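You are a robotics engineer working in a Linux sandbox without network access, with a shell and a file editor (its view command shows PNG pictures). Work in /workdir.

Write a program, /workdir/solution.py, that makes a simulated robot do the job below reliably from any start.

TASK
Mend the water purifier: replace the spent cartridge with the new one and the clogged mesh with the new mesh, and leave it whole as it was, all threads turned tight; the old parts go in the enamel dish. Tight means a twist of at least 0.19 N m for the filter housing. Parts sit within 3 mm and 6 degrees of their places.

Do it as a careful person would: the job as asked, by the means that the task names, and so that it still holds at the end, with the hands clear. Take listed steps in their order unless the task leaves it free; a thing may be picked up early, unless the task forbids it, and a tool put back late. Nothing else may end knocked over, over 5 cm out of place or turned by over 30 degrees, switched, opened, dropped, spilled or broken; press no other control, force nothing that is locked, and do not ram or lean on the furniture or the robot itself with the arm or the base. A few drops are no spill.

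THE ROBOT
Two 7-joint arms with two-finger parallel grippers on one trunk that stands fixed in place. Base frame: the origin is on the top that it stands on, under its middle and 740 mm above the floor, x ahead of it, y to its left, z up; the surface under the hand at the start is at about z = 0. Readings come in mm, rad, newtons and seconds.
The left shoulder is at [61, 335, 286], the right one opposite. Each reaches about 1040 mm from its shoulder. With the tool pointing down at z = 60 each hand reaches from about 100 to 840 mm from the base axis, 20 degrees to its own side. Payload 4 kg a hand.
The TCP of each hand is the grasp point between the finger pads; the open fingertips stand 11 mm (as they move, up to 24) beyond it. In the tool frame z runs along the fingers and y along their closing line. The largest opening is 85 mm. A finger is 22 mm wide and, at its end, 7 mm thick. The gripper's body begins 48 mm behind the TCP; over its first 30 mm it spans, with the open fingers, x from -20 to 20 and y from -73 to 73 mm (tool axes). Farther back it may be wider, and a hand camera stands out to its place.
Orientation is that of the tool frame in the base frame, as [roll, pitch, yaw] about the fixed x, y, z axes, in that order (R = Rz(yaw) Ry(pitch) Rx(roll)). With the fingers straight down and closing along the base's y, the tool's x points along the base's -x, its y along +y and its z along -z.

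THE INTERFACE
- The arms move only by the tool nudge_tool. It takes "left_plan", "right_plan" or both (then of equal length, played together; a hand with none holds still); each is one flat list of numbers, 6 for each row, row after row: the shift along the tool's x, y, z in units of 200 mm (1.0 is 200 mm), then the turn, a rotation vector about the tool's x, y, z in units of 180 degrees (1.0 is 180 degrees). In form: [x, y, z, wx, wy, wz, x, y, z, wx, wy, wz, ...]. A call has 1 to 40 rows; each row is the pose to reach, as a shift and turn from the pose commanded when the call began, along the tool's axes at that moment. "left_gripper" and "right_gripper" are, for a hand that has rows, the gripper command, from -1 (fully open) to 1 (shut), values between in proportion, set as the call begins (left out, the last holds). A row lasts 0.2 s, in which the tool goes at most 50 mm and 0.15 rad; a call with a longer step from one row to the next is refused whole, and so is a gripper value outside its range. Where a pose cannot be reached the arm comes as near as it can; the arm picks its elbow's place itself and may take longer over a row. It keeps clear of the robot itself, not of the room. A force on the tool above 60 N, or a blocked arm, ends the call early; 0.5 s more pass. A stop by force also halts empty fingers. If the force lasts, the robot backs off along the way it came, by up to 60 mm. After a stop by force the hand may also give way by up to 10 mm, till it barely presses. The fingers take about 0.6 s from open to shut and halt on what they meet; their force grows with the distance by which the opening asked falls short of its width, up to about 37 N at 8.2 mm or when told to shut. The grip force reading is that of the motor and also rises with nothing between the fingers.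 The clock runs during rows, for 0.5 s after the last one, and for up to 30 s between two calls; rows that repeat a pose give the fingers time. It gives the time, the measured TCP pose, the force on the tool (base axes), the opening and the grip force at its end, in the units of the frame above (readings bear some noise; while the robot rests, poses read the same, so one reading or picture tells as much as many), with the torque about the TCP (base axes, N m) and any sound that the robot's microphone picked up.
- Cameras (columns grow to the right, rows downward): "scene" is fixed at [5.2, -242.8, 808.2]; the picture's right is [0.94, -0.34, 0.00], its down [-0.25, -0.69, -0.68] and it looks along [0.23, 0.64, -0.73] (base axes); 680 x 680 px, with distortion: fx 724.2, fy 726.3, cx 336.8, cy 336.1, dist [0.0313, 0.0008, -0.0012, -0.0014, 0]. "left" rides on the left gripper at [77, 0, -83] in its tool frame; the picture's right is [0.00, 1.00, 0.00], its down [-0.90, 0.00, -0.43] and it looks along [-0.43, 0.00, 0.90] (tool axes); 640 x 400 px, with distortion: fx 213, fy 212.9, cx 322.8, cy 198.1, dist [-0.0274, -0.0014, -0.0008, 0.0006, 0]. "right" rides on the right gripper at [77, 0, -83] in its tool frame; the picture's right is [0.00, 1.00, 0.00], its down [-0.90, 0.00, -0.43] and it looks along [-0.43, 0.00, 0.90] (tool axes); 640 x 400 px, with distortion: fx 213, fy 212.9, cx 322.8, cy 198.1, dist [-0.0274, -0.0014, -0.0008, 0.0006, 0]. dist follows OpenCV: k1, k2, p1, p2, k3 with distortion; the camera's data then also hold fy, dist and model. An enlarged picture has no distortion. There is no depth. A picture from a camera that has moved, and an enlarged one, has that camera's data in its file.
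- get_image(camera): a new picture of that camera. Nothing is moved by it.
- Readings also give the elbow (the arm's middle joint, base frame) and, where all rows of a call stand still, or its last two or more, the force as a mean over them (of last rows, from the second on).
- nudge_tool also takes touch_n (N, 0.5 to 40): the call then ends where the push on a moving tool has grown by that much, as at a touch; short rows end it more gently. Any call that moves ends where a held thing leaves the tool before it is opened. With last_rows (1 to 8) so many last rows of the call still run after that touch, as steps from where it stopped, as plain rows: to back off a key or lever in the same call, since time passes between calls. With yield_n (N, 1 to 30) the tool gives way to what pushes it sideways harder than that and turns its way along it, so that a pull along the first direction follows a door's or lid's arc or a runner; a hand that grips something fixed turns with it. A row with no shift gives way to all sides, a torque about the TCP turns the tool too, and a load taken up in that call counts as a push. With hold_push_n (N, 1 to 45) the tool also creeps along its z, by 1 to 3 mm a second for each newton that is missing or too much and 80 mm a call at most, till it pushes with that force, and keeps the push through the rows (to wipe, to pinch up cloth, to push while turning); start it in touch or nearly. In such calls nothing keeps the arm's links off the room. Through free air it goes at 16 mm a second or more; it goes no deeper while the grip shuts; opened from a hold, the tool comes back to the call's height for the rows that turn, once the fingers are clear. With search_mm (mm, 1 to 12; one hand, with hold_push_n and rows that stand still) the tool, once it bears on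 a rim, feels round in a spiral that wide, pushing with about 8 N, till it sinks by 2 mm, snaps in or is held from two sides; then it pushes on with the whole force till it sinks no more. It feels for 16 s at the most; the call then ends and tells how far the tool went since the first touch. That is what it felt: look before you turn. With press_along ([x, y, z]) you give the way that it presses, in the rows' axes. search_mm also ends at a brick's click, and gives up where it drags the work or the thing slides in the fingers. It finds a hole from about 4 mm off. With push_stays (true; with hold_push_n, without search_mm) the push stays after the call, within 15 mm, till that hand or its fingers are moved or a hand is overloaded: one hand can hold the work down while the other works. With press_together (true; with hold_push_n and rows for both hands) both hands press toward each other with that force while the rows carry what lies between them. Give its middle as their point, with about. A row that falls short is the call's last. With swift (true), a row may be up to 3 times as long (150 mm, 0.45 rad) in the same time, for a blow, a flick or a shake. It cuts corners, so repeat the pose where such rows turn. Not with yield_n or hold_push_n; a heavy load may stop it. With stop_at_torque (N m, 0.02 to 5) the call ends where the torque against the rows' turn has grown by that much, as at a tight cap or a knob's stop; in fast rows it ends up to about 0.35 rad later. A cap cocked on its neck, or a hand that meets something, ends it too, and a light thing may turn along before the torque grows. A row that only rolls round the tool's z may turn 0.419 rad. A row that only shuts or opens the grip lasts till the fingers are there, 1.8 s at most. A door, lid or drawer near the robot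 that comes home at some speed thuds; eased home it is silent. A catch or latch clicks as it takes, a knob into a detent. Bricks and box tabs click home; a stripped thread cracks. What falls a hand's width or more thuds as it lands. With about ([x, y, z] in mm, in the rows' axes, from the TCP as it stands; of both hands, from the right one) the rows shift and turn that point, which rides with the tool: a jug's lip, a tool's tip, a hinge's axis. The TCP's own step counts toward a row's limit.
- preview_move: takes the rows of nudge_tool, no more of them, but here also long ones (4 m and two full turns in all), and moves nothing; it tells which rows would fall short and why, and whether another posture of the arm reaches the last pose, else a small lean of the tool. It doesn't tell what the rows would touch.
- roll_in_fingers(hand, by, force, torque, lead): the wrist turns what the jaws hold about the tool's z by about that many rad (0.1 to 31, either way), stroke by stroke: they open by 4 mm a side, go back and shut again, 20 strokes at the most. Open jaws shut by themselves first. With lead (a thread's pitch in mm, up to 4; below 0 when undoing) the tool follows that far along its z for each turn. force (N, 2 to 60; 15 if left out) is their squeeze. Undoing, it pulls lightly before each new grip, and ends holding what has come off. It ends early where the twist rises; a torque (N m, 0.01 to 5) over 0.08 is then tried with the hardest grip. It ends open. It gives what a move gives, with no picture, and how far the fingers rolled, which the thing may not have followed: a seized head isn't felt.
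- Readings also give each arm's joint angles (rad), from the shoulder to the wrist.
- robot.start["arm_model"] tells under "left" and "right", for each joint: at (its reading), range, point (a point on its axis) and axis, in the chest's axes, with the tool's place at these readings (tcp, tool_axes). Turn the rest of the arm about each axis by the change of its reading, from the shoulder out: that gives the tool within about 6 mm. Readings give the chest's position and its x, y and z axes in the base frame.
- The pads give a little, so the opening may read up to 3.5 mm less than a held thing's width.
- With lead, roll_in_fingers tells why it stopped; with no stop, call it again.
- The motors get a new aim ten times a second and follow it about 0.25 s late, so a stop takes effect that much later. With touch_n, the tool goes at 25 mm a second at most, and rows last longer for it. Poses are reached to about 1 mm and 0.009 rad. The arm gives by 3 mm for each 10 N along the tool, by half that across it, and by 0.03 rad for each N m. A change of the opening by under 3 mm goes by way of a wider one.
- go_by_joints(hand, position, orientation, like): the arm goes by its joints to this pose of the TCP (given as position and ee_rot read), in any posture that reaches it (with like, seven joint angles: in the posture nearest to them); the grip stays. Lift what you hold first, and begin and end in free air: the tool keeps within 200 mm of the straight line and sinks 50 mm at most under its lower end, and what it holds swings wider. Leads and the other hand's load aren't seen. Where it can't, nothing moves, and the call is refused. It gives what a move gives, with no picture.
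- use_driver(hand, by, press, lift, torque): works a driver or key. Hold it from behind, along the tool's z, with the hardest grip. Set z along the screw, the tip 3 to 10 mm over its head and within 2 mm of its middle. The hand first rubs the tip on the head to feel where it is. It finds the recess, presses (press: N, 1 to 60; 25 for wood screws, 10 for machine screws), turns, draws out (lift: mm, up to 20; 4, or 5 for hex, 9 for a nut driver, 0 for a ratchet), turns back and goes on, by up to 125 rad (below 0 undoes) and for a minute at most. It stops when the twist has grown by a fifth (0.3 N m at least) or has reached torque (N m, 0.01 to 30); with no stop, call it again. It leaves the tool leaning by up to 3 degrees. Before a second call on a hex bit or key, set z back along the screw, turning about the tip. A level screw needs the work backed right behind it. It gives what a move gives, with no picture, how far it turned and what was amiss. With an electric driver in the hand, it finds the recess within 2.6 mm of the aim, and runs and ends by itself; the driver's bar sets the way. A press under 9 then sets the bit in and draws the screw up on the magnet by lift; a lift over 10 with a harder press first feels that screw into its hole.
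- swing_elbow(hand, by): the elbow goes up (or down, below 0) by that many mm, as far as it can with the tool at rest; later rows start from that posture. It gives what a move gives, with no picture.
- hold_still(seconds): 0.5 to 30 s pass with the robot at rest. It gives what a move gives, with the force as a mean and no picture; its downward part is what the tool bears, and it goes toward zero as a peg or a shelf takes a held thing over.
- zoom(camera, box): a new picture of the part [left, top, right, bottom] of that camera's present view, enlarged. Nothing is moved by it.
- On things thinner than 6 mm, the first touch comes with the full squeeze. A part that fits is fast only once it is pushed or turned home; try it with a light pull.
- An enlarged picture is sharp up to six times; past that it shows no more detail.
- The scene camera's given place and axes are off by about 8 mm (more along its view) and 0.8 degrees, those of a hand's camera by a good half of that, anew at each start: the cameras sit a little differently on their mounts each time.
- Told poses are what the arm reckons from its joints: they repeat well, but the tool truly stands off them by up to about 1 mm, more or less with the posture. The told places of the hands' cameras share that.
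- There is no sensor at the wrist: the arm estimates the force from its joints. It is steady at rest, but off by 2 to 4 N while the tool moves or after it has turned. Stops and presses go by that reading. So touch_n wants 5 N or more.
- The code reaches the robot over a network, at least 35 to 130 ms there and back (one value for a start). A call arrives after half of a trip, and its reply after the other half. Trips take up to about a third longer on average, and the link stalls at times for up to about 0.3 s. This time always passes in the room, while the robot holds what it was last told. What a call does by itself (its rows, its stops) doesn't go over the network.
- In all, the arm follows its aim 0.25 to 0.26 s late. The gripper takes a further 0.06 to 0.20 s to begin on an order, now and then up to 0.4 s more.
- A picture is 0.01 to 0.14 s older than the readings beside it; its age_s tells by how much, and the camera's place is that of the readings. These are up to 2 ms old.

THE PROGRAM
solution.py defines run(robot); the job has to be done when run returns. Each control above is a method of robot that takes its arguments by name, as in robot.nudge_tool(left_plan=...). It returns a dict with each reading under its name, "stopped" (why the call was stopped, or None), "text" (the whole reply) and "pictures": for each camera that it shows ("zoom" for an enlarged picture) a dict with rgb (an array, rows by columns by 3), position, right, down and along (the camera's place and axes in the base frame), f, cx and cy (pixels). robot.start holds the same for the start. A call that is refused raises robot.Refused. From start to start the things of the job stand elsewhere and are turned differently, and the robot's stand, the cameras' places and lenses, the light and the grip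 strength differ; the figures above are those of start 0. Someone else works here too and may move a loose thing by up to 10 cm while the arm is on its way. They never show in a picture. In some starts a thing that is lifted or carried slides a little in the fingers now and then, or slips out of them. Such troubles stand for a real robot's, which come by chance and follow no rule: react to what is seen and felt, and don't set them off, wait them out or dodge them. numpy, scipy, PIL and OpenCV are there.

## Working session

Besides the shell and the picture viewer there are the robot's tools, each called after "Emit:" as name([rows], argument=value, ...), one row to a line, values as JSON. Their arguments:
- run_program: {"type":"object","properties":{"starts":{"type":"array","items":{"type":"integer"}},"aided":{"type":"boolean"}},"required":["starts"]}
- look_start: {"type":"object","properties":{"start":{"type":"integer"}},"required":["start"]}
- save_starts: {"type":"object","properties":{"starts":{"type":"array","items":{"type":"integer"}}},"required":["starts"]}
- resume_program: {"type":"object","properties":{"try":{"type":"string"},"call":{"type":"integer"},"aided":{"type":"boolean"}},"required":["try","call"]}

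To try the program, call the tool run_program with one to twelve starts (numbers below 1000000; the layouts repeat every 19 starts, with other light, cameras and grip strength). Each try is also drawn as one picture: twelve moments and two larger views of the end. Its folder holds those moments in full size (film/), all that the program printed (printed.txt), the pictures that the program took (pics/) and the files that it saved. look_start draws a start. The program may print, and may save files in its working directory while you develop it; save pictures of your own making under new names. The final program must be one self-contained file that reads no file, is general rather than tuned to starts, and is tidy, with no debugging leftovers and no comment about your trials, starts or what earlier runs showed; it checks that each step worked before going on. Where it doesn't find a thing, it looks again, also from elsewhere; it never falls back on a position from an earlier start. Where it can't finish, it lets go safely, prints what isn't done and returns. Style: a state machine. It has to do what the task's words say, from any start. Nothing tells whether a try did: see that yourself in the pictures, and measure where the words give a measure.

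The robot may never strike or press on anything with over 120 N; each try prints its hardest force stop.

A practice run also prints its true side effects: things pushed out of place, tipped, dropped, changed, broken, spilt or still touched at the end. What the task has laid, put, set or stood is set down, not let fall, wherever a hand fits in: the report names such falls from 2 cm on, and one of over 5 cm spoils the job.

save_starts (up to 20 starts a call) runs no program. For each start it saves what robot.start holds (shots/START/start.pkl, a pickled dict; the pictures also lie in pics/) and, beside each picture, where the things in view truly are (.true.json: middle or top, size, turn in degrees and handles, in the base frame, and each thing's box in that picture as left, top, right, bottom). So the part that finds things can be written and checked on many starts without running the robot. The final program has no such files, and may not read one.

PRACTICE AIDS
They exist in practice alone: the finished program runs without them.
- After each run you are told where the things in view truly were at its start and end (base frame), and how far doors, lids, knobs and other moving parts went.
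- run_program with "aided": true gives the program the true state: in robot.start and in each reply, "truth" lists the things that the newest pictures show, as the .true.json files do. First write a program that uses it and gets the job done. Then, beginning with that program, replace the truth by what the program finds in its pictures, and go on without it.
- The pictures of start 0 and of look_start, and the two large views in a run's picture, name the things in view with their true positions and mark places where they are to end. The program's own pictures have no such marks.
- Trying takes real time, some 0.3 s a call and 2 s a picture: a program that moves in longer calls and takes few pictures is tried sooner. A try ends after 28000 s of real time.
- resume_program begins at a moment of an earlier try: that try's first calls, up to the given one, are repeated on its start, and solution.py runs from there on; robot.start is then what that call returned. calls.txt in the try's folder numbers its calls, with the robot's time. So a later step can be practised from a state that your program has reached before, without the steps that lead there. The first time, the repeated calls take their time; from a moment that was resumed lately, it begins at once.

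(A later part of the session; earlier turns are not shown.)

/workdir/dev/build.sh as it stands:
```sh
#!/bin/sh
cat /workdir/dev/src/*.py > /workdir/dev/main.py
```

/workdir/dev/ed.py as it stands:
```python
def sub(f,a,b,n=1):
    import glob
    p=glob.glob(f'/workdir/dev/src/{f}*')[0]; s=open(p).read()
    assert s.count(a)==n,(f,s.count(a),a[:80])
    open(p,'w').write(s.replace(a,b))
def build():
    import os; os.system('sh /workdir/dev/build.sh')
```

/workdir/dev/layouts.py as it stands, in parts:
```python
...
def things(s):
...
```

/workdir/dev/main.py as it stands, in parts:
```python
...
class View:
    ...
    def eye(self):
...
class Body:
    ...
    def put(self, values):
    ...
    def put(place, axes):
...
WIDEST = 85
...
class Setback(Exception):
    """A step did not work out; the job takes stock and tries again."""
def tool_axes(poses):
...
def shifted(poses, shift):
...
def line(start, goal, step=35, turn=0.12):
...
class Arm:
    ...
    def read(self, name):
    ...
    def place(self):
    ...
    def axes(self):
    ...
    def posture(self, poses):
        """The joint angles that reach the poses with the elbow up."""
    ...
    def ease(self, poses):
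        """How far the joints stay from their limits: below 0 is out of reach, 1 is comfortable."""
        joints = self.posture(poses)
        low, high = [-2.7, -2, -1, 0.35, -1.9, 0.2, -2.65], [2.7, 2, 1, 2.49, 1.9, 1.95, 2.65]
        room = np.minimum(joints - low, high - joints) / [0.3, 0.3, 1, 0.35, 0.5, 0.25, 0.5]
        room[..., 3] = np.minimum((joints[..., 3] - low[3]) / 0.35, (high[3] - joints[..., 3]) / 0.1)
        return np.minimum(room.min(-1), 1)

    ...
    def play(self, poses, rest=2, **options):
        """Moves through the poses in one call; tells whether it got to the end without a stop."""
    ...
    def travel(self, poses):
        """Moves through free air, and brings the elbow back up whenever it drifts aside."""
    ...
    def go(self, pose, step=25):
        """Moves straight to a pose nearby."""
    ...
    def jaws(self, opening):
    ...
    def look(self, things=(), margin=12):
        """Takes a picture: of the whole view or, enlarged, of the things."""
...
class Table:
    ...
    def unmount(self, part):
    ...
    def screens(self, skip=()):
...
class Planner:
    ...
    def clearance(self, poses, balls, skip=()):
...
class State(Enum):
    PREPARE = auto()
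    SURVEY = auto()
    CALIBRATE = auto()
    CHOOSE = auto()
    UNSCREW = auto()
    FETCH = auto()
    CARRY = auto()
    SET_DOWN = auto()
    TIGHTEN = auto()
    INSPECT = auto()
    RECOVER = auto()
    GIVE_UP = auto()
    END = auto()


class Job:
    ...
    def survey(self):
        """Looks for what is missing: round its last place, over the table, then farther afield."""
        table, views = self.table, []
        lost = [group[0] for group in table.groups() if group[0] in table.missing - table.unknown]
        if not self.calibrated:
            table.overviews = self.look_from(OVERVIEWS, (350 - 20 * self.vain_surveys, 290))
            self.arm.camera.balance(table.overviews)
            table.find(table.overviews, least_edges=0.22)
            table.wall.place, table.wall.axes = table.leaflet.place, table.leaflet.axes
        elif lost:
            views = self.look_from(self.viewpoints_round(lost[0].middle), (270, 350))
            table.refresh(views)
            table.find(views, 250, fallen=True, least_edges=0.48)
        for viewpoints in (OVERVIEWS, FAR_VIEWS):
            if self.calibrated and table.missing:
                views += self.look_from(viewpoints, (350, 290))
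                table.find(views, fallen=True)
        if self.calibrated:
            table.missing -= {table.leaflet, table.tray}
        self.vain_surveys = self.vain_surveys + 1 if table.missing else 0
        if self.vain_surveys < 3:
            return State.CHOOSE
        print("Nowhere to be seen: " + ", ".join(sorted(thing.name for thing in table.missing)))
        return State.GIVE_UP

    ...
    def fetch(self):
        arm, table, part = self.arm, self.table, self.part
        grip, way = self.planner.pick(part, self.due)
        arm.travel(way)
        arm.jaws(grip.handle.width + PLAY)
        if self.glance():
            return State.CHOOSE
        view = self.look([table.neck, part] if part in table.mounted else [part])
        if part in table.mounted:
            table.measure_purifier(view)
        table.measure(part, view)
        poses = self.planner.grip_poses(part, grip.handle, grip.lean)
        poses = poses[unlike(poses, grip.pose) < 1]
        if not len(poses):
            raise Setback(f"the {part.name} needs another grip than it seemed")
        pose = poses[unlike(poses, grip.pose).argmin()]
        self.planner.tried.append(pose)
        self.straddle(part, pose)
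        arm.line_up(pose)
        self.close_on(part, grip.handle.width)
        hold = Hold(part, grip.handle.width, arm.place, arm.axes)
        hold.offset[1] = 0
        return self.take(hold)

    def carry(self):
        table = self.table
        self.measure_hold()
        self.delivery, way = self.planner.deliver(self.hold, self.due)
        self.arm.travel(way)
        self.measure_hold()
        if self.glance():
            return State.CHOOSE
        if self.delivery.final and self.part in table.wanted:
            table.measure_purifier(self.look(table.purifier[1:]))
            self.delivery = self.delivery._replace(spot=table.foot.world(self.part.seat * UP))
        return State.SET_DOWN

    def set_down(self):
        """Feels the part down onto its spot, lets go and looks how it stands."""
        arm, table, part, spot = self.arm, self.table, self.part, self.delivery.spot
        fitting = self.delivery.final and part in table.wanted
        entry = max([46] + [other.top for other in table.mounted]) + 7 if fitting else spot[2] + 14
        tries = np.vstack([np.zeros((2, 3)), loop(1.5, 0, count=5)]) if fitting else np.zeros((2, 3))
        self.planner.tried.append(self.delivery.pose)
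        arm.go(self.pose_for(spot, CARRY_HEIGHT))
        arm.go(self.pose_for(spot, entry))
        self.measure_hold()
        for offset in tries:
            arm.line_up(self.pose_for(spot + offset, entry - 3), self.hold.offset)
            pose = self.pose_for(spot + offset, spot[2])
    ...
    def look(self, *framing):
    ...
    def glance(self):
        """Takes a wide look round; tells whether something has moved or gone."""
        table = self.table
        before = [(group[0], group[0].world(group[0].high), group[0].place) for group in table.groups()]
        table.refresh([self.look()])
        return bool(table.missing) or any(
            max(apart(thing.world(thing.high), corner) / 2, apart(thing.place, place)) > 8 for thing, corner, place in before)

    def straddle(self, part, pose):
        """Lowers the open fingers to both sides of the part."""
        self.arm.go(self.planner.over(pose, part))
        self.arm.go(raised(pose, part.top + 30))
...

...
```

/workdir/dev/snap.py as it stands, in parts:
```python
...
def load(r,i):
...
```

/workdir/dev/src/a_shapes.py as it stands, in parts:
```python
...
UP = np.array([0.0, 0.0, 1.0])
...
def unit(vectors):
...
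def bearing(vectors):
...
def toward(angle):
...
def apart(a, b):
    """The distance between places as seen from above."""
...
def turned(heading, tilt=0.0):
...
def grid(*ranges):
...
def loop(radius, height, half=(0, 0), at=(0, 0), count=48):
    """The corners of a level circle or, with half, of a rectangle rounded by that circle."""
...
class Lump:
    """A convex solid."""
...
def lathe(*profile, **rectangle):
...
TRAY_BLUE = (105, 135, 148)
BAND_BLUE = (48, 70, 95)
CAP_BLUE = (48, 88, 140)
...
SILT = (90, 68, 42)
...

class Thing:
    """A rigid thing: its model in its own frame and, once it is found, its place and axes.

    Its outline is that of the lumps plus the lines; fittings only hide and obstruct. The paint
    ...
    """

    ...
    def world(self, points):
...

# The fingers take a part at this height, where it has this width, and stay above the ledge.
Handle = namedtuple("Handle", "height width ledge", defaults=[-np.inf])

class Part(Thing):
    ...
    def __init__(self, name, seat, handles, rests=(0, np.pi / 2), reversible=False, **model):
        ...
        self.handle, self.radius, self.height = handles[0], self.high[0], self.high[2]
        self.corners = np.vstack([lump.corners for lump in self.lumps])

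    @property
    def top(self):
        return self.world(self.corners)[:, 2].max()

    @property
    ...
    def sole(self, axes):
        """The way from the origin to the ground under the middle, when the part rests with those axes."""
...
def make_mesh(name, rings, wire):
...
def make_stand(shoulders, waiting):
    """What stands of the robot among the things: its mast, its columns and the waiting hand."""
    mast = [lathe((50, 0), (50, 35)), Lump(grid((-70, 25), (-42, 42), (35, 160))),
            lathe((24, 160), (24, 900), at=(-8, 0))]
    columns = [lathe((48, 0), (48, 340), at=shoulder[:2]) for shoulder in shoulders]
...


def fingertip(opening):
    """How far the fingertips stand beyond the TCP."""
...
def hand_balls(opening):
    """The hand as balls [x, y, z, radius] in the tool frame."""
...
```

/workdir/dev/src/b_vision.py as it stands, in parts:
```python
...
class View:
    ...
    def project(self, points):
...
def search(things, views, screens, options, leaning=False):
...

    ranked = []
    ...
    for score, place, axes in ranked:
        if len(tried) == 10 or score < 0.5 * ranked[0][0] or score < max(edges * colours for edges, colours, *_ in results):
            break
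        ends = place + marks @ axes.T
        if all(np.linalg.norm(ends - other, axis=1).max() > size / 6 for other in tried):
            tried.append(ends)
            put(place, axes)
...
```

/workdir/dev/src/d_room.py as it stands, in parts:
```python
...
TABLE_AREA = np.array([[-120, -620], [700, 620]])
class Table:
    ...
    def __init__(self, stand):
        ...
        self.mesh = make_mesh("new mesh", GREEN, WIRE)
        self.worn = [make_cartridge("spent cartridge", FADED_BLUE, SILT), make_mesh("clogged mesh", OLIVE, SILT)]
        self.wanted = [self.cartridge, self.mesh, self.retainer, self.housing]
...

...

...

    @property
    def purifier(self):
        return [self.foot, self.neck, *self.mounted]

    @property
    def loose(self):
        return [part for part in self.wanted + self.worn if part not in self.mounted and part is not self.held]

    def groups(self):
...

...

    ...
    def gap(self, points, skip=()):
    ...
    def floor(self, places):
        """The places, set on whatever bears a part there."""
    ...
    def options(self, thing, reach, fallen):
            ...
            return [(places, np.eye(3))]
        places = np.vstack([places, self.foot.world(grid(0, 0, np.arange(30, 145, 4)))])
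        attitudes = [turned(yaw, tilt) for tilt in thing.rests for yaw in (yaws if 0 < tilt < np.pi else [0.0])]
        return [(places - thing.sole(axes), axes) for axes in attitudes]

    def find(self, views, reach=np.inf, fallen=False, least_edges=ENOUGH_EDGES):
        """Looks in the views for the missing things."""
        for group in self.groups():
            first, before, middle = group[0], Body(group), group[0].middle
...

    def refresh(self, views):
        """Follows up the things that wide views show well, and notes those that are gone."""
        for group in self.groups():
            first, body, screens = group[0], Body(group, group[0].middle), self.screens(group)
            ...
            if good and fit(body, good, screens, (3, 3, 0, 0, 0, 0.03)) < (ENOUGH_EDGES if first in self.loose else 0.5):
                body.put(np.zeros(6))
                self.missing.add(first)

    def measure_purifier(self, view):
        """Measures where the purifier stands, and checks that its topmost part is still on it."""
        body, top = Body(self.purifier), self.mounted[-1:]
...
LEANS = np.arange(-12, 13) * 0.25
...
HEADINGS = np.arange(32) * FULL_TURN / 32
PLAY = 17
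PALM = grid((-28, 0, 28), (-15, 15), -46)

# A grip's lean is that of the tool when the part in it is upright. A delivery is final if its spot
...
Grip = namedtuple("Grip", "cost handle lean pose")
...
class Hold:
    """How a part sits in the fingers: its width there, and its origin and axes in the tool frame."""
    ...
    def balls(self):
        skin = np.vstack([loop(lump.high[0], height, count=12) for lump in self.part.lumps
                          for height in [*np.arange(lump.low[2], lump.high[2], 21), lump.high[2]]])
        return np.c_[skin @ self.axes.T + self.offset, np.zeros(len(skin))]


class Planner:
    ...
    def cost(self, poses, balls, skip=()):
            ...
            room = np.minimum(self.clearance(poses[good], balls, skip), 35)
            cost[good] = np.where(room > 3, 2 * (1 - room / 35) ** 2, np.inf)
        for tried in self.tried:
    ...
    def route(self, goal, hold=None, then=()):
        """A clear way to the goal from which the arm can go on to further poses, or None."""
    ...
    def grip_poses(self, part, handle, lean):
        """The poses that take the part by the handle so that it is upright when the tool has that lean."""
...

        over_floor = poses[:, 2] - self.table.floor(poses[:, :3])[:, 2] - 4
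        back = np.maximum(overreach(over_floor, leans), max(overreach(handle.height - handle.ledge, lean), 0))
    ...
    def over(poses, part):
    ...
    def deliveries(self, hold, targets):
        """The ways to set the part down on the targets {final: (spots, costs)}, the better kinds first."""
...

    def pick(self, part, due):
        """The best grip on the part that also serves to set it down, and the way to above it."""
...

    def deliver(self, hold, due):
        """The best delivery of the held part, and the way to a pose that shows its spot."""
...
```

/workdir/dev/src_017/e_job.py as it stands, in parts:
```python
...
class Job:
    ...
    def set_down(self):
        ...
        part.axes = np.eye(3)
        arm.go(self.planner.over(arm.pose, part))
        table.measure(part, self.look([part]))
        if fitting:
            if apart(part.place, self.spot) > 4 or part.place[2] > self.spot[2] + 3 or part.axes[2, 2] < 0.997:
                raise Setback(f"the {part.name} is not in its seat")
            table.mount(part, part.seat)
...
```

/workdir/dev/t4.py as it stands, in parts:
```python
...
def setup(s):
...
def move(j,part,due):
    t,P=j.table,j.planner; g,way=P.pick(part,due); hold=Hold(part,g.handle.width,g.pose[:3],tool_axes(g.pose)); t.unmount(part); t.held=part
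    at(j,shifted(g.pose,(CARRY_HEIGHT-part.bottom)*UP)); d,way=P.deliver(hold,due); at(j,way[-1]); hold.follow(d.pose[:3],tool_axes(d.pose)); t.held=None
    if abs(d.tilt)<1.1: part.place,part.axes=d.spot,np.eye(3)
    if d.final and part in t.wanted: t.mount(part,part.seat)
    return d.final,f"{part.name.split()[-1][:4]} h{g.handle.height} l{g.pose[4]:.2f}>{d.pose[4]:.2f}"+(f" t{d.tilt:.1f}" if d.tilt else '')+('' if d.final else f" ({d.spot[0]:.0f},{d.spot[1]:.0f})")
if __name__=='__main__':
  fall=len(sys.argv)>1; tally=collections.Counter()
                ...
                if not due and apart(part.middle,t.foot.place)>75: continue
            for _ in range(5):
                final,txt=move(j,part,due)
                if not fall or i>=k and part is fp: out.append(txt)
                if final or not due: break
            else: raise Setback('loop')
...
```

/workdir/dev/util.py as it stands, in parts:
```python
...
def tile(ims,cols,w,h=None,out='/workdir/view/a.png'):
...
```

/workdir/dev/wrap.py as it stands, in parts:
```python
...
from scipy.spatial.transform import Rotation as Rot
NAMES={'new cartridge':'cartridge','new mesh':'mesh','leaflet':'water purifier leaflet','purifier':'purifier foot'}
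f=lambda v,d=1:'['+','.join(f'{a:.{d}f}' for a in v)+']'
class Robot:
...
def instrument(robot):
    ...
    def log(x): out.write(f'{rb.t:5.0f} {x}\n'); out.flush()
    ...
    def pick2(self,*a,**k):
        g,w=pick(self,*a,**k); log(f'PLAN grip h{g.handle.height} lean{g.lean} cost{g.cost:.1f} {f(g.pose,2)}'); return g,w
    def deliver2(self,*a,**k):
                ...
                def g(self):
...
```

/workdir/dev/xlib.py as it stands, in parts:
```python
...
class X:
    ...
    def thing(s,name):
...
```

View /workdir/view/a.png

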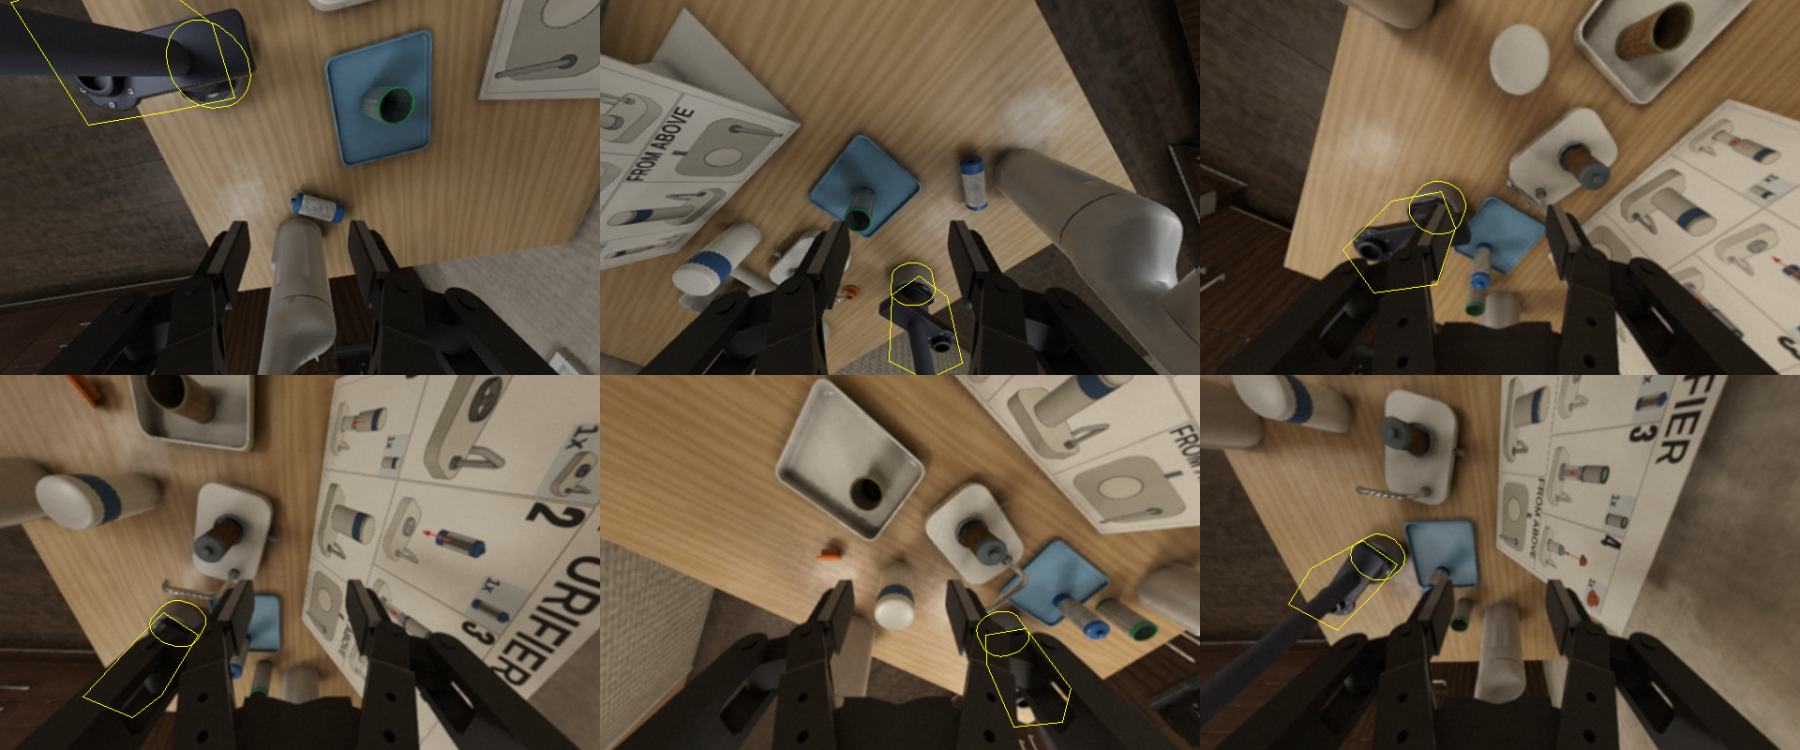

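```bash
cd /workdir/dev; cat > /tmp/m.py <<'E'
from snap import *
d=load('018_start105',76); a,b=d['views'][0],d['views'][2]
from scipy.optimize import least_squares
for p,q in (((238,10),(279,308)),((255,70),(292,296)),((90,78),(343,345))):
    r=least_squares(lambda x:np.r_[a.project(x)-np.array(p)*640/600,b.project(x)-np.array(q)*640/600],[50,0,100.]); print(r.x,r.fun)
E
python - < /tmp/m.py
cat > /tmp/e.py <<'E'
from ed import *
sub('a_','''    mast = [lathe((50, 0), (50, 35)), Lump(grid((-70, 25), (-42, 42), (35, 160))),
            lathe((24, 160), (24, 900), at=(-8, 0))]''','''    mast = [lathe((48, 0), (48, 60), (36, 110)), Lump(grid((-70, 85), (-35, 35), (100, 140))),
            lathe((24, 110), (24, 900))]''')
s=open('src/a_shapes.py').read(); i=s.index('BAND_BLUE ='); j=s.index('\n\nclass Thing')
s=s[:i]+'''BAND_BLUE = (50, 66, 82)
CAP_BLUE = (50, 80, 112)
GREEN = (56, 100, 56)
ORANGE = (185, 86, 28)
PLEATS = (140, 117, 90)
WIRE = (110, 90, 70)
SLATE = (76, 73, 67)
OLIVE = (92, 75, 44)
RUST = (82, 53, 27)
GREY = (100, 90, 76)
'''+s[j:]
open('src/a_shapes.py','w').write(s)
sub('d_','FADED_BLUE, SILT), make_mesh("clogged mesh", OLIVE, SILT)','SLATE, RUST), make_mesh("clogged mesh", OLIVE, RUST)')
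sub('d_','''        places = np.vstack([places, self.foot.world(grid(0, 0, np.arange(30, 145, 4)))])
        attitudes = [turned(yaw, tilt) for tilt in thing.rests for yaw in (yaws if 0 < tilt < np.pi else [0.0])]
        return [(places - thing.sole(axes), axes) for axes in attitudes]''','''        places = np.vstack([places, self.foot.world(grid(0, 0, self.stack_top - np.array([0, 5, 10])))])
        attitudes = [turned(yaw, tilt) for tilt in thing.rests for yaw in (yaws if 0 < tilt < np.pi else [0.0])]
        seats = self.foot.world(grid(0, 0, np.arange(thing.seat, max(thing.seat + 1, self.stack_top), 4)))
        return [(seats, np.eye(3))] + [(places - thing.sole(axes), axes) for axes in attitudes]''')
sub('d_','''    @property
    def loose(self):''','''    @property
    def stack_top(self):
        return max(thing.place[2] + thing.high[2] for thing in self.purifier[1:])

    @property
    def loose(self):''')
sub('e_','max([46] + [other.top for other in table.mounted]) + 7','table.stack_top + 7')
sub('d_','''        """Looks in the views for the missing things."""
        for group in self.groups():''','''        """Looks in the views for the missing things."""
        for group in self.groups():''')
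sub('e_','''            table.refresh(views)
            table.find(views, 250, fallen=True, least_edges=0.48)
''','''            table.find(views, 250, fallen=True, least_edges=0.48)
            if table.refresh(views):
                table.find(views, 250, fallen=True, least_edges=0.48)
''')
sub('d_','''        """Follows up the things that wide views show well, and notes those that are gone."""
''','''        """Follows up the things that wide views show well; tells whether any of them is gone."""
        missed = len(self.missing)
''')
sub('d_','''                body.put(np.zeros(6))
                self.missing.add(first)

''','''                body.put(np.zeros(6))
                self.missing.add(first)
        return len(self.missing) > missed

''')
sub('e_','''        table.refresh([self.look()])
        return bool(table.missing) or any(''','''        return table.refresh([self.look()]) or any(''')
sub('b_','''        if len(tried) == 10 or score < 0.5 * ranked[0][0] or score < max(edges * colours for edges, colours, *_ in results):
            break
        ends = place + marks @ axes.T
        if all(np.linalg.norm(ends - other, axis=1).max() > size / 6 for other in tried):
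            tried.append(ends)''','''        if len(tried) >= (8 if max(result[0] for result in results) > 0.55 else 25) or score < 0.5 * ranked[0][0]:
            break
        ends = place + marks @ axes.T
        distances = np.array([np.linalg.norm(ends - other, axis=1).max() for other in tried])
        if (distances > size / 7).all() and (distances < size / 2).sum() < 4:
            tried.append(ends)''')
# shallow grips
sub('a_','''# The fingers take a part at this height, where it has this width, and stay above the ledge.
Handle = namedtuple("Handle", "height width ledge", defaults=[-np.inf])''','''# The fingers take a part at this height, where it has this width. They stay above its ledge, and
# reach down past the handle by that depth at most.
Handle = namedtuple("Handle", "height width ledge depth", defaults=[-np.inf, np.inf])''')
sub('d_','over_floor = poses[:, 2] - self.table.floor(poses[:, :3])[:, 2] - 4','over_floor = np.minimum(poses[:, 2] - self.table.floor(poses[:, :3])[:, 2] - 4, handle.depth)')
sub('d_','np.where(room > 3, 2 * (1 - room / 35) ** 2, np.inf)','np.where(room > 1.5, 2 * (1 - room / 35) ** 2 + np.maximum(5 - room, 0) / 2, np.inf)')
s=open('src/d_room.py').read(); i=s.index('    def pick(self'); j=s.index('    def deliver(self')
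s=s[:i]+'''    def grips(self, part):
        """The grips for which the hand has room, in lists of those that hold the part alike."""
        mounted = self.table.mounted
        handles = part.handles[:1] if part in mounted else part.handles
        if part.axes[2, 2] < 0.9:
            handles = handles + [handle._replace(depth=5) for handle in handles]
        for rank, handle in enumerate(handles):
            balls = hand_balls(handle.width + PLAY)
            skip = [part] + mounted * bool(rank == 0 and apart(part.middle, self.table.foot.place) < 15)
            for lean in LEANS:
                poses = self.grip_poses(part, handle, lean)
                if len(poses) and part.gap(poses[0, :3] + PALM @ tool_axes(poses[0]).T).min() > 2:
                    costs = np.maximum(self.cost(poses, balls, skip), self.cost(self.over(poses, part), balls, skip))
                    costs += (rank + max(-lean, 0)) / 3
                    yield [Grip(costs[i], handle, lean, poses[i]) for i in np.argsort(costs) if np.isfinite(costs[i])]

    def pick(self, part, due):
        """The best grip on the part that also serves to set it down, and the way to above it."""
        targets, grips = self.targets(part, due), []
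        for alike in sorted(filter(None, self.grips(part)), key=lambda alike: alike[0].cost):
            cost, handle, _, pose = alike[0]
            if sum(grip.cost < cost + 1 for grip in grips) > 12:
                break
            onward = next(self.deliveries(Hold(part, handle.width, pose[:3], tool_axes(pose)), targets), None)
            grips += [grip._replace(cost=grip.cost + onward.cost) for grip in alike if onward]
        for grip in sorted(grips, key=lambda grip: grip.cost)[:40]:
            way = self.route(self.over(grip.pose, part), then=[grip.pose])
            if way is not None:
                return grip, way
        return None, None

    def shove(self, part):
        """The poses between which the shut fingers shove a hemmed-in part toward open space, and the way."""
        table, balls, choices = self.table, hand_balls(0), []
        skin, attitudes = part.world(part.skin), grid(HEADINGS[::2], (-0.7, -0.35, 0, 0.35, 0.7))
        for direction in toward(bearing(part.axes[:, 2]) + HEADINGS[::2]):
            gaps = [table.gap(skin + 2 * UP + length * direction, [part]).min() for length in np.linspace(0, SHOVE, 4)]
            behind = part.middle + direction * (((skin - part.middle) @ direction).min() - 18)
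            tip = np.r_[behind[:2], max(part.bottom, table.floor(behind)[2]) + min(14, part.top - part.bottom - 10)]
            starts = np.c_[np.tile(tip, (len(attitudes), 1)), attitudes]
            starts = shifted(starts, -fingertip(0) * tool_axes(starts)[..., 2])
            stages = [shifted(starts, length * direction) for length in np.linspace(0, SHOVE + 10, 4)]
            costs = [self.cost(stage, balls, [part]) for stage in stages]
            costs += [self.cost(stage, balls) for stage in (starts, self.over(starts, part))]
            goal = part.middle + SHOVE * direction
            room = min(table.gap(goal + grid(0, 0, (0, 60)), [part]).min(), goal[0] - TABLE_AREA[0, 0] - 80, 90)
            if min(gaps) > min(gaps[0], 2) - 3 and room > 0:
                choices += zip(np.max(costs, 0) - room / 12, starts, stages[-1])
        for cost, start, end in sorted(choices, key=lambda choice: choice[0])[:30]:
            way = self.route(self.over(start, part), then=[start, end]) if np.isfinite(cost) else None
            if way is not None:
                return start, end, way
        table.missing.add(part)
        raise Setback(f"the {part.name} is out of reach")

'''+s[j:]
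open('src/d_room.py','w').write(s)
sub('d_','PLAY = 17\n','PLAY = 17\nSHOVE = 55\n')
sub('d_','''        skin = np.vstack([loop(lump.high[0], height, count=12) for lump in self.part.lumps
                          for height in [*np.arange(lump.low[2], lump.high[2], 21), lump.high[2]]])
        return np.c_[skin @ self.axes.T + self.offset, np.zeros(len(skin))]''','''        return np.c_[self.part.skin @ self.axes.T + self.offset, np.zeros(len(self.part.skin))]''')
sub('a_','''        self.corners = np.vstack([lump.corners for lump in self.lumps])

    @property
    def top''','''        self.corners = np.vstack([lump.corners for lump in self.lumps])
        self.skin = np.vstack([loop(lump.high[0], height, count=12) for lump in self.lumps
                               for height in [*np.arange(lump.low[2], lump.high[2], 21), lump.high[2]]])

    @property
    def top''')
sub('e_','    FETCH = auto()\n','    FETCH = auto()\n    SHOVE = auto()\n')
sub('e_','''        grip, way = self.planner.pick(part, self.due)
''','''        grip, way = self.planner.pick(part, self.due)
        if grip is None and part in table.mounted:
            raise Setback(f"no grip on the {part.name} is within reach")
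        if grip is None:
            return State.SHOVE
''')
sub('e_','''    def carry(self):''','''    def shove(self):
        """Shoves a part that has fallen where the fingers cannot get round it."""
        arm, part = self.arm, self.part
        start, end, way = self.planner.shove(part)
        self.planner.tried.append(start)
        arm.travel(way)
        arm.jaws(0)
        self.table.missing.add(part)
        self.descend(part, start)
        arm.play(line(arm.pose, end, 4), touch_n=7)
        arm.go(self.planner.over(arm.pose, part))
        return State.CHOOSE

    def carry(self):''')
sub('e_','self.straddle(','self.descend(',2)
sub('e_','''    def straddle(self, part, pose):
        """Lowers the open fingers to both sides of the part."""''','''    def descend(self, part, pose):
        """Lowers the fingers beside the part, feeling for anything in their way."""''')
sub('e_','''        arm.travel(way)
        arm.jaws(0)
        self.table.missing''','''        arm.travel(way)
        arm.jaws(0)
        self.table.missing''')
sub('e_','''        arm.go(self.planner.over(arm.pose, part))
        return State.CHOOSE

    def carry''','''        arm.go(self.planner.over(arm.pose, part))
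        arm.jaws(WIDEST)
        return State.CHOOSE

    def carry''')
build()
s=open('t4.py').read()
s=s.replace("g,way=P.pick(part,due); hold","""g,way=P.pick(part,due)
    if g is None:
        a,b,way=P.shove(part); part.place=part.place+unit((b-a)[:3])*SHOVE; return None,f'SHOVE {(b-a)[:2].round()} l{a[4]}'
    hold""").replace("if final or not due: break","if final or not due and final is not None: break").replace('range(5):','range(7):')
open('t4.py','w').write(s)
s=open('wrap.py').read()
s=s.replace("log(f'PLAN grip h{g.handle.height} lean{g.lean} cost{g.cost:.1f} {f(g.pose,2)}')","log(f'PLAN grip h{g.handle.height} d{g.handle.depth} lean{g.lean} cost{g.cost:.1f} {f(g.pose,2)}' if g else 'PLAN no grip')")
open('wrap.py','w').write(s)
E
python - < /tmp/e.py
cat > t7.py <<'E'
"""redo a logged search with the present code: t7.py run:snap ..."""
from snap import *
N={'new cartridge':'cartridge','new mesh':'mesh','leaflet':'water purifier leaflet','purifier':'purifier foot'}
def table_of(d):
    t=d['table']; p=d['things'][0]; sc=d['screens']; t.unknown=set(); t.wall.place,t.wall.axes=t.leaflet.place,t.leaflet.axes
    t.mounted=sorted([x for x in t.worn+t.wanted if (x in sc or x in d['things'][1:]) and apart(x.place,t.foot.place)<1],key=lambda x:x.radius); t.missing={g[0] for g in t.groups() if g[0] not in sc}
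    return t,p
s0=M.search
def s2(things,*a):
    t0=time.time(); q=s0(things,*a); t=things[0]; o=d['truth'].get(N.get(t.name,t.name))
    print(a_,t.name,f"{q[0]:.2f}/{q[1]:.2f} at",t.middle,'err',t.middle-o['centre'] if o else '',f"tilt {np.degrees(np.arccos(np.clip(t.axes[2,2],-1,1))):.0f}/{o and o['tilt']} {time.time()-t0:.0f}s",flush=True); return q
M.search=s2
if __name__=='__main__':
  for a_ in sys.argv[1:]:
    r,i=a_.split(':'); d=load(r,int(i)); t,p=table_of(d); t.find(d['views'],250 if len(d['views'])<5 else np.inf,True)
E
export OMP_NUM_THREADS=1 OPENBLAS_NUM_THREADS=1; (python t7.py 018_start107:{33,48,72,73} 018_start105:{30,76} 016_start8:67 017_start10:98 > /tmp/o1 2>&1 &  python t4.py fall 0 60 > /tmp/o2 2>&1; wait); cat /tmp/o1; grep -E 'SHOVE|!!|Count|Error|line' /tmp/o2
```

```text
[70.91 30.06 92.77] [-0.17  0.19 -0.56 -0.01]
[ 74.79 -21.02  96.37] [ 1.31 -1.63  3.78  0.27]
[-88.92   1.56 110.83] [ 0.34 -0.54  1.17  0.31]
018_start107:33 retainer 0.69/0.69 at [260.    59.66 130.  ] err [-2.    0.66 -1.  ] tilt 0/0 5s
018_start107:48 retainer 0.71/0.63 at [263.69 312.86  16.31] err [-2.31 -0.14 -0.69] tilt 122/122 5s
018_start107:72 spent cartridge 0.56/0.83 at [260.95  59.21  78.19] err [-1.05  0.21 -2.81] tilt 1/0 4s
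018_start107:73 spent cartridge 0.54/0.86 at [259.26  58.85  80.5 ] err [-2.74 -0.15 -0.5 ] tilt 0/0 18s
018_start105:30 retainer 0.76/0.54 at [202.19 140.02 130.  ] err [ 1.19  2.02 -1.  ] tilt 0/0 5s
018_start105:76 new cartridge 0.71/0.69 at [ 106.33 -252.76   18.86] err [ 0.33  2.24 -0.14] tilt 90/90 3s
016_start8:67 new cartridge 0.75/0.77 at [ 344.44 -198.55   22.86] err [-0.56  0.45 -4.14] tilt 90/84 4s
017_start10:98 filter housing 0.88/0.49 at [335.7  159.89  62.  ] err [ 0.7  -1.11  0.  ] tilt 0/0 3s
2 7s FALL retainer [ 43. 219.  16.] t2.1 gap 64 | SHOVE [ 17. -63.] l0.7 | reta h2.7 l-0.13>-0.13 t-2.1 (66,165) | reta h2.7 l-0.38>0.75 t-1.0 (66,165) | reta h12 l0.25>0.25
3 7s FALL retainer [201. 285.  16.] t2.1 gap 33 | SHOVE [-21.  62.] l0.0 | SHOVE [29. 58.] l-0.35 | SHOVE [49. 43.] l-0.35 | reta h2.7 l-0.37>-0.37 t2.1 (383,94) | reta h2.7 l0.63>-0.50 t1.0 (383,94) | reta h12 l0.25>0.25
14 4s FALL retainer [ 110. -142.   16.] t2.1 gap 100 | SHOVE [-65.   5.] l0.35 | SHOVE [ -5. -65.] l0.7 | SHOVE [ 5. 65.] l0.7 | SHOVE [ -5. -65.] l0.7 | SHOVE [ 5. 65.] l0.7 | SHOVE [ -5. -65.] l0.7 | SHOVE [ 5. 65.] l0.7 | !!loop
37 3s FALL retainer [136. 270.  16.] t2.1 gap 29 | !!the retainer is out of reach
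44 5s FALL new mesh [ 113. -160.   22.] t1.6 gap 122 | SHOVE [-62. -19.] l0.35 | SHOVE [-31. -57.] l0.7 | SHOVE [-50. -41.] l0.7 | !!the new mesh is out of reach
50 7s FALL retainer [424. 112.  16.] t2.1 gap 36 | SHOVE [-39. -52.] l0.0 | reta h2.7 l-0.13>-0.13 t-2.1 (243,328) | reta h2.7 l-0.63>0.50 t-1.0 (63,148) | reta h12 l0.00>0.00
53 8s FALL retainer [ 53. 229.  16.] t2.1 gap 53 | SHOVE [-17. -63.] l0.35 | reta h2.7 l-0.13>-0.13 t-2.1 (329,135) | reta h2.7 l-0.63>0.50 t-1.0 (329,63) | reta h12 l0.25>0.25
54 2s FALL clogged mesh [160.  51.  52.] t1.6 gap 22 | !!the clogged mesh is out of reach
Counter({'ok': 56, 'bad': 4})
```

```bash
cd /workdir/dev; python - <<'E'
from ed import *
sub('a_','[lathe((48, 0), (48, 60), (36, 110)), Lump(grid((-70, 85), (-35, 35), (100, 140))),','[lathe((48, 0), (48, 50), (36, 80)), Lump(grid((-105, 80), (-34, 34), (78, 120))),')
build()
E
cat > /tmp/m.py <<'E'
from t4 import *
print(pickle.load(open('/workdir/shots/0/start.pkl','rb'))['arm_model']['right']['range'])
def why(j,part):
    P,t=j.planner,j.table; print(part.name,part.middle,part.axes[:,2],'leaflet',t.leaflet.place)
    for h in part.handles:
        b=hand_balls(h.width+PLAY)
        for lean in LEANS:
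            for p in P.grip_poses(part,h,lean):
                if abs(p[4])>1.3: continue
                pts=p[:3]+b[:,:3]@tool_axes(p).T; g={x.name:(x.gap(pts)-b[:,3]) for x in t.screens([part])+[t.wall]}; k=min(g,key=lambda k:g[k].min())
                e=j.arm.ease(p),j.arm.ease(P.over(p,part))
                if e[0]>-.7: print(h.height,lean,p[3:],'ease %.1f %.1f'%e,j.arm.posture(p)[3:],'clear %.0f'%P.clearance(p[None],b,[part])[0],k,round(g[k].min()),b[g[k].argmin()])
for n in (14,44):
    j=setup(n%19); t=j.table; rng=np.random.default_rng(n); k=rng.integers(8); part=[t.housing,t.retainer,t.worn[1],t.worn[0],*t.wanted][k]; t.unmount(part)
    for yaw in (0.,):
        part.axes=turned({14:3.06,44:.3}[n],part.rests[1]); part.place=np.array({14:[110,-142,0.],44:[113,-160,0.]}[n])-part.sole(part.axes); why(j,part)
E
python - < /tmp/m.py
```

```text
[[-3.05433, 3.05433], [-2.19911, 2.19911], [-3.05433, 3.05433], [0.03491, 2.53073], [-3.05433, 3.05433], [-2.04204, 2.04204], [-3.05433, 3.05433]]
retainer [ 110.   -142.     16.31] [-0.84  0.07 -0.53] leaflet [545.  55.   0.]
2.7 -3.0 [6.2  1.15] ease 1.0 1.0 [ 2.01 -0.53  1.15  0.  ] clear -121 new mesh -16 [   0.    0. -105.   42.]
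2.7 -1.5 [3.06 0.63] ease -0.4 0.8 [ 2.53  1.12  0.54 -0.25] clear 24 stand 30 [  0.    56.58 -66.86  18.  ]
2.7 -1.25 [3.06 0.88] ease 1.0 1.0 [ 2.39  0.88  0.75 -0.19] clear 5 stand 30 [  0.    56.58 -66.86  18.  ]
2.7 -1.0 [3.06 1.13] ease 1.0 1.0 [ 2.22  0.74  0.96 -0.17] clear -99 stand 30 [  0.    56.58 -66.86  18.  ]
2.7 1.0 [ 6.2  -1.13] ease -0.7 -0.7 [2.22 0.74 0.96 2.98] clear 20 stand 30 [  0.   -56.58 -66.86  18.  ]
2.7 1.25 [ 6.2  -0.88] ease -0.6 -0.5 [2.39 0.88 0.75 2.95] clear 22 stand 30 [  0.   -56.58 -66.86  18.  ]
2.7 1.5 [ 6.2  -0.63] ease -0.5 0.0 [2.53 1.12 0.54 2.89] clear 24 stand 30 [  0.   -56.58 -66.86  18.  ]
2.7 2.5 [6.2  0.37] ease -0.3 1.0 [ 2.52 -0.86  0.38 -0.03] clear 4 new mesh 4 [ 84.   0. -98.  22.]
2.7 2.75 [6.2  0.62] ease 1.0 1.0 [ 2.36 -0.68  0.64 -0.03] clear 5 new mesh 5 [ 84.   0. -98.  22.]
2.7 3.0 [6.2  0.87] ease 1.0 1.0 [ 2.2  -0.58  0.89 -0.02] clear -10 new mesh -10 [   0.    0. -105.   42.]
new mesh [ 113.   -160.     21.85] [0.96 0.3  0.  ] leaflet [531.  43.   0.]
71 -2.75 [ 0.3  -1.18] ease 0.0 -1.4 [2.48 1.14 0.77 2.49] clear -6 new cartridge -6 [  0.    38.5  -21.86  15.  ]
71 -1.25 [0.3  0.32] ease 0.6 1.0 [ 2.43 -0.42  0.42 -0.15] clear -10 new cartridge -10 [  0.   0. -75.  30.]
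71 -1.0 [0.3  0.57] ease 1.0 1.0 [ 2.23 -0.36  0.73 -0.11] clear -1 new cartridge -1 [-7.5  34.   14.64  3.5 ]
71 -0.75 [0.3  0.82] ease 1.0 1.0 [ 2.04 -0.33  1.   -0.09] clear -1 new cartridge -1 [-7.5  34.   14.64  3.5 ]
71 -0.5 [0.3  1.07] ease 1.0 1.0 [ 1.86 -0.32  1.25 -0.07] clear -87 blue tray -9 [ 84.   0. -98.  22.]
71 1.25 [ 3.44 -0.32] ease -0.7 -0.1 [ 2.43 -0.42  0.42  2.99] clear -10 new cartridge -10 [  0.   0. -75.  30.]
71 2.75 [3.44 1.18] ease 0.0 -1.4 [ 2.48  1.14  0.77 -0.66] clear -120 new cartridge -6 [  0.   -38.5  -21.86  15.  ]
40 -2.75 [ 0.3  -1.18] ease -0.3 -0.8 [2.42 0.94 0.78 2.66] clear -0 new cartridge 0 [ 7.5  34.   14.64  3.5 ]
40 -1.25 [0.3  0.32] ease -0.2 1.0 [ 2.51 -0.56  0.36 -0.08] clear -23 new cartridge -23 [  0.   0. -75.  30.]
40 -1.0 [0.3  0.57] ease 1.0 1.0 [ 2.32 -0.43  0.66 -0.08] clear -22 new cartridge -22 [  0.   0. -75.  30.]
40 -0.75 [0.3  0.82] ease 1.0 1.0 [ 2.13 -0.38  0.93 -0.06] clear -8 new cartridge -8 [  0.    38.5  -21.86  15.  ]
40 -0.5 [0.3  1.07] ease 1.0 1.0 [ 1.96 -0.35  1.17 -0.04] clear -75 blue tray -10 [ 84.   0. -98.  22.]
40 2.75 [3.44 1.18] ease -0.3 -0.6 [ 2.42  0.94  0.78 -0.48] clear -120 new cartridge 0 [ -7.5  -34.    14.64   3.5 ]
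9 -2.75 [ 0.3  -1.18] ease -0.5 -1.0 [2.35 0.77 0.83 2.81] clear 19 new cartridge 19 [ 7.5  34.   14.64  3.5 ]
9 -2.5 [ 0.3  -0.93] ease -0.3 -0.7 [2.52 1.   0.64 2.7 ] clear 22 new cartridge 23 [ 7.5  34.   14.64  3.5 ]
9 -1.0 [0.3  0.57] ease 0.8 1.0 [ 2.41 -0.53  0.58 -0.02] clear -31 new cartridge -31 [  0.   0. -75.  30.]
9 -0.75 [0.3  0.82] ease 1.0 1.0 [ 2.23 -0.44  0.85 -0.02] clear -34 new cartridge -34 [  0.  20. -70.  24.]
9 -0.5 [0.3  1.07] ease 1.0 1.0 [ 2.05 -0.4   1.09 -0.01] clear -75 new cartridge -27 [  0.  20. -70.  24.]
9 2.5 [3.44 0.93] ease -0.3 -0.3 [ 2.52  1.    0.64 -0.45] clear -15 new cartridge 23 [ -7.5  -34.    14.64   3.5 ]
9 2.75 [3.44 1.18] ease -0.5 -0.5 [ 2.35  0.77  0.83 -0.33] clear -120 new cartridge 19 [ -7.5  -34.    14.64   3.5 ]
```

```bash
cd /workdir/dev; python - <<'E'
from ed import *
sub('c_','0.2, -2.65], [2.7, 2, 1, 2.49, 1.9, 1.95, 2.65]','0.2, -2.85], [2.7, 2, 1, 2.49, 1.9, 1.95, 2.85]')
sub('c_','0.5, 0.25, 0.5]','0.5, 0.25, 0.8]')
build()
E
cat > drops.sh <<'E'
#!/bin/sh
for d in $(ls -d /workdir/runs/$1_start${2:-*} | sort -V); do echo "--- $(basename $d)"; awk '/!!|== SURVEY [a-z]/{n=3} /CRASH/{c=1} c||/ END /||/GIVE_UP|REFUSED|== SHOVE/{print;next} n>0&&/!!|SEARCH|PLAN/&&!/SETBACK the held/{print; if(/PLAN deliver finalTrue/)n=0}' $d/log.txt | sed 's/SEARCH //; s/ views to//' | cut -c1-${4:-150} | head -${3:-24}; done
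E
chmod +x drops.sh
```

```text
(no output)
```

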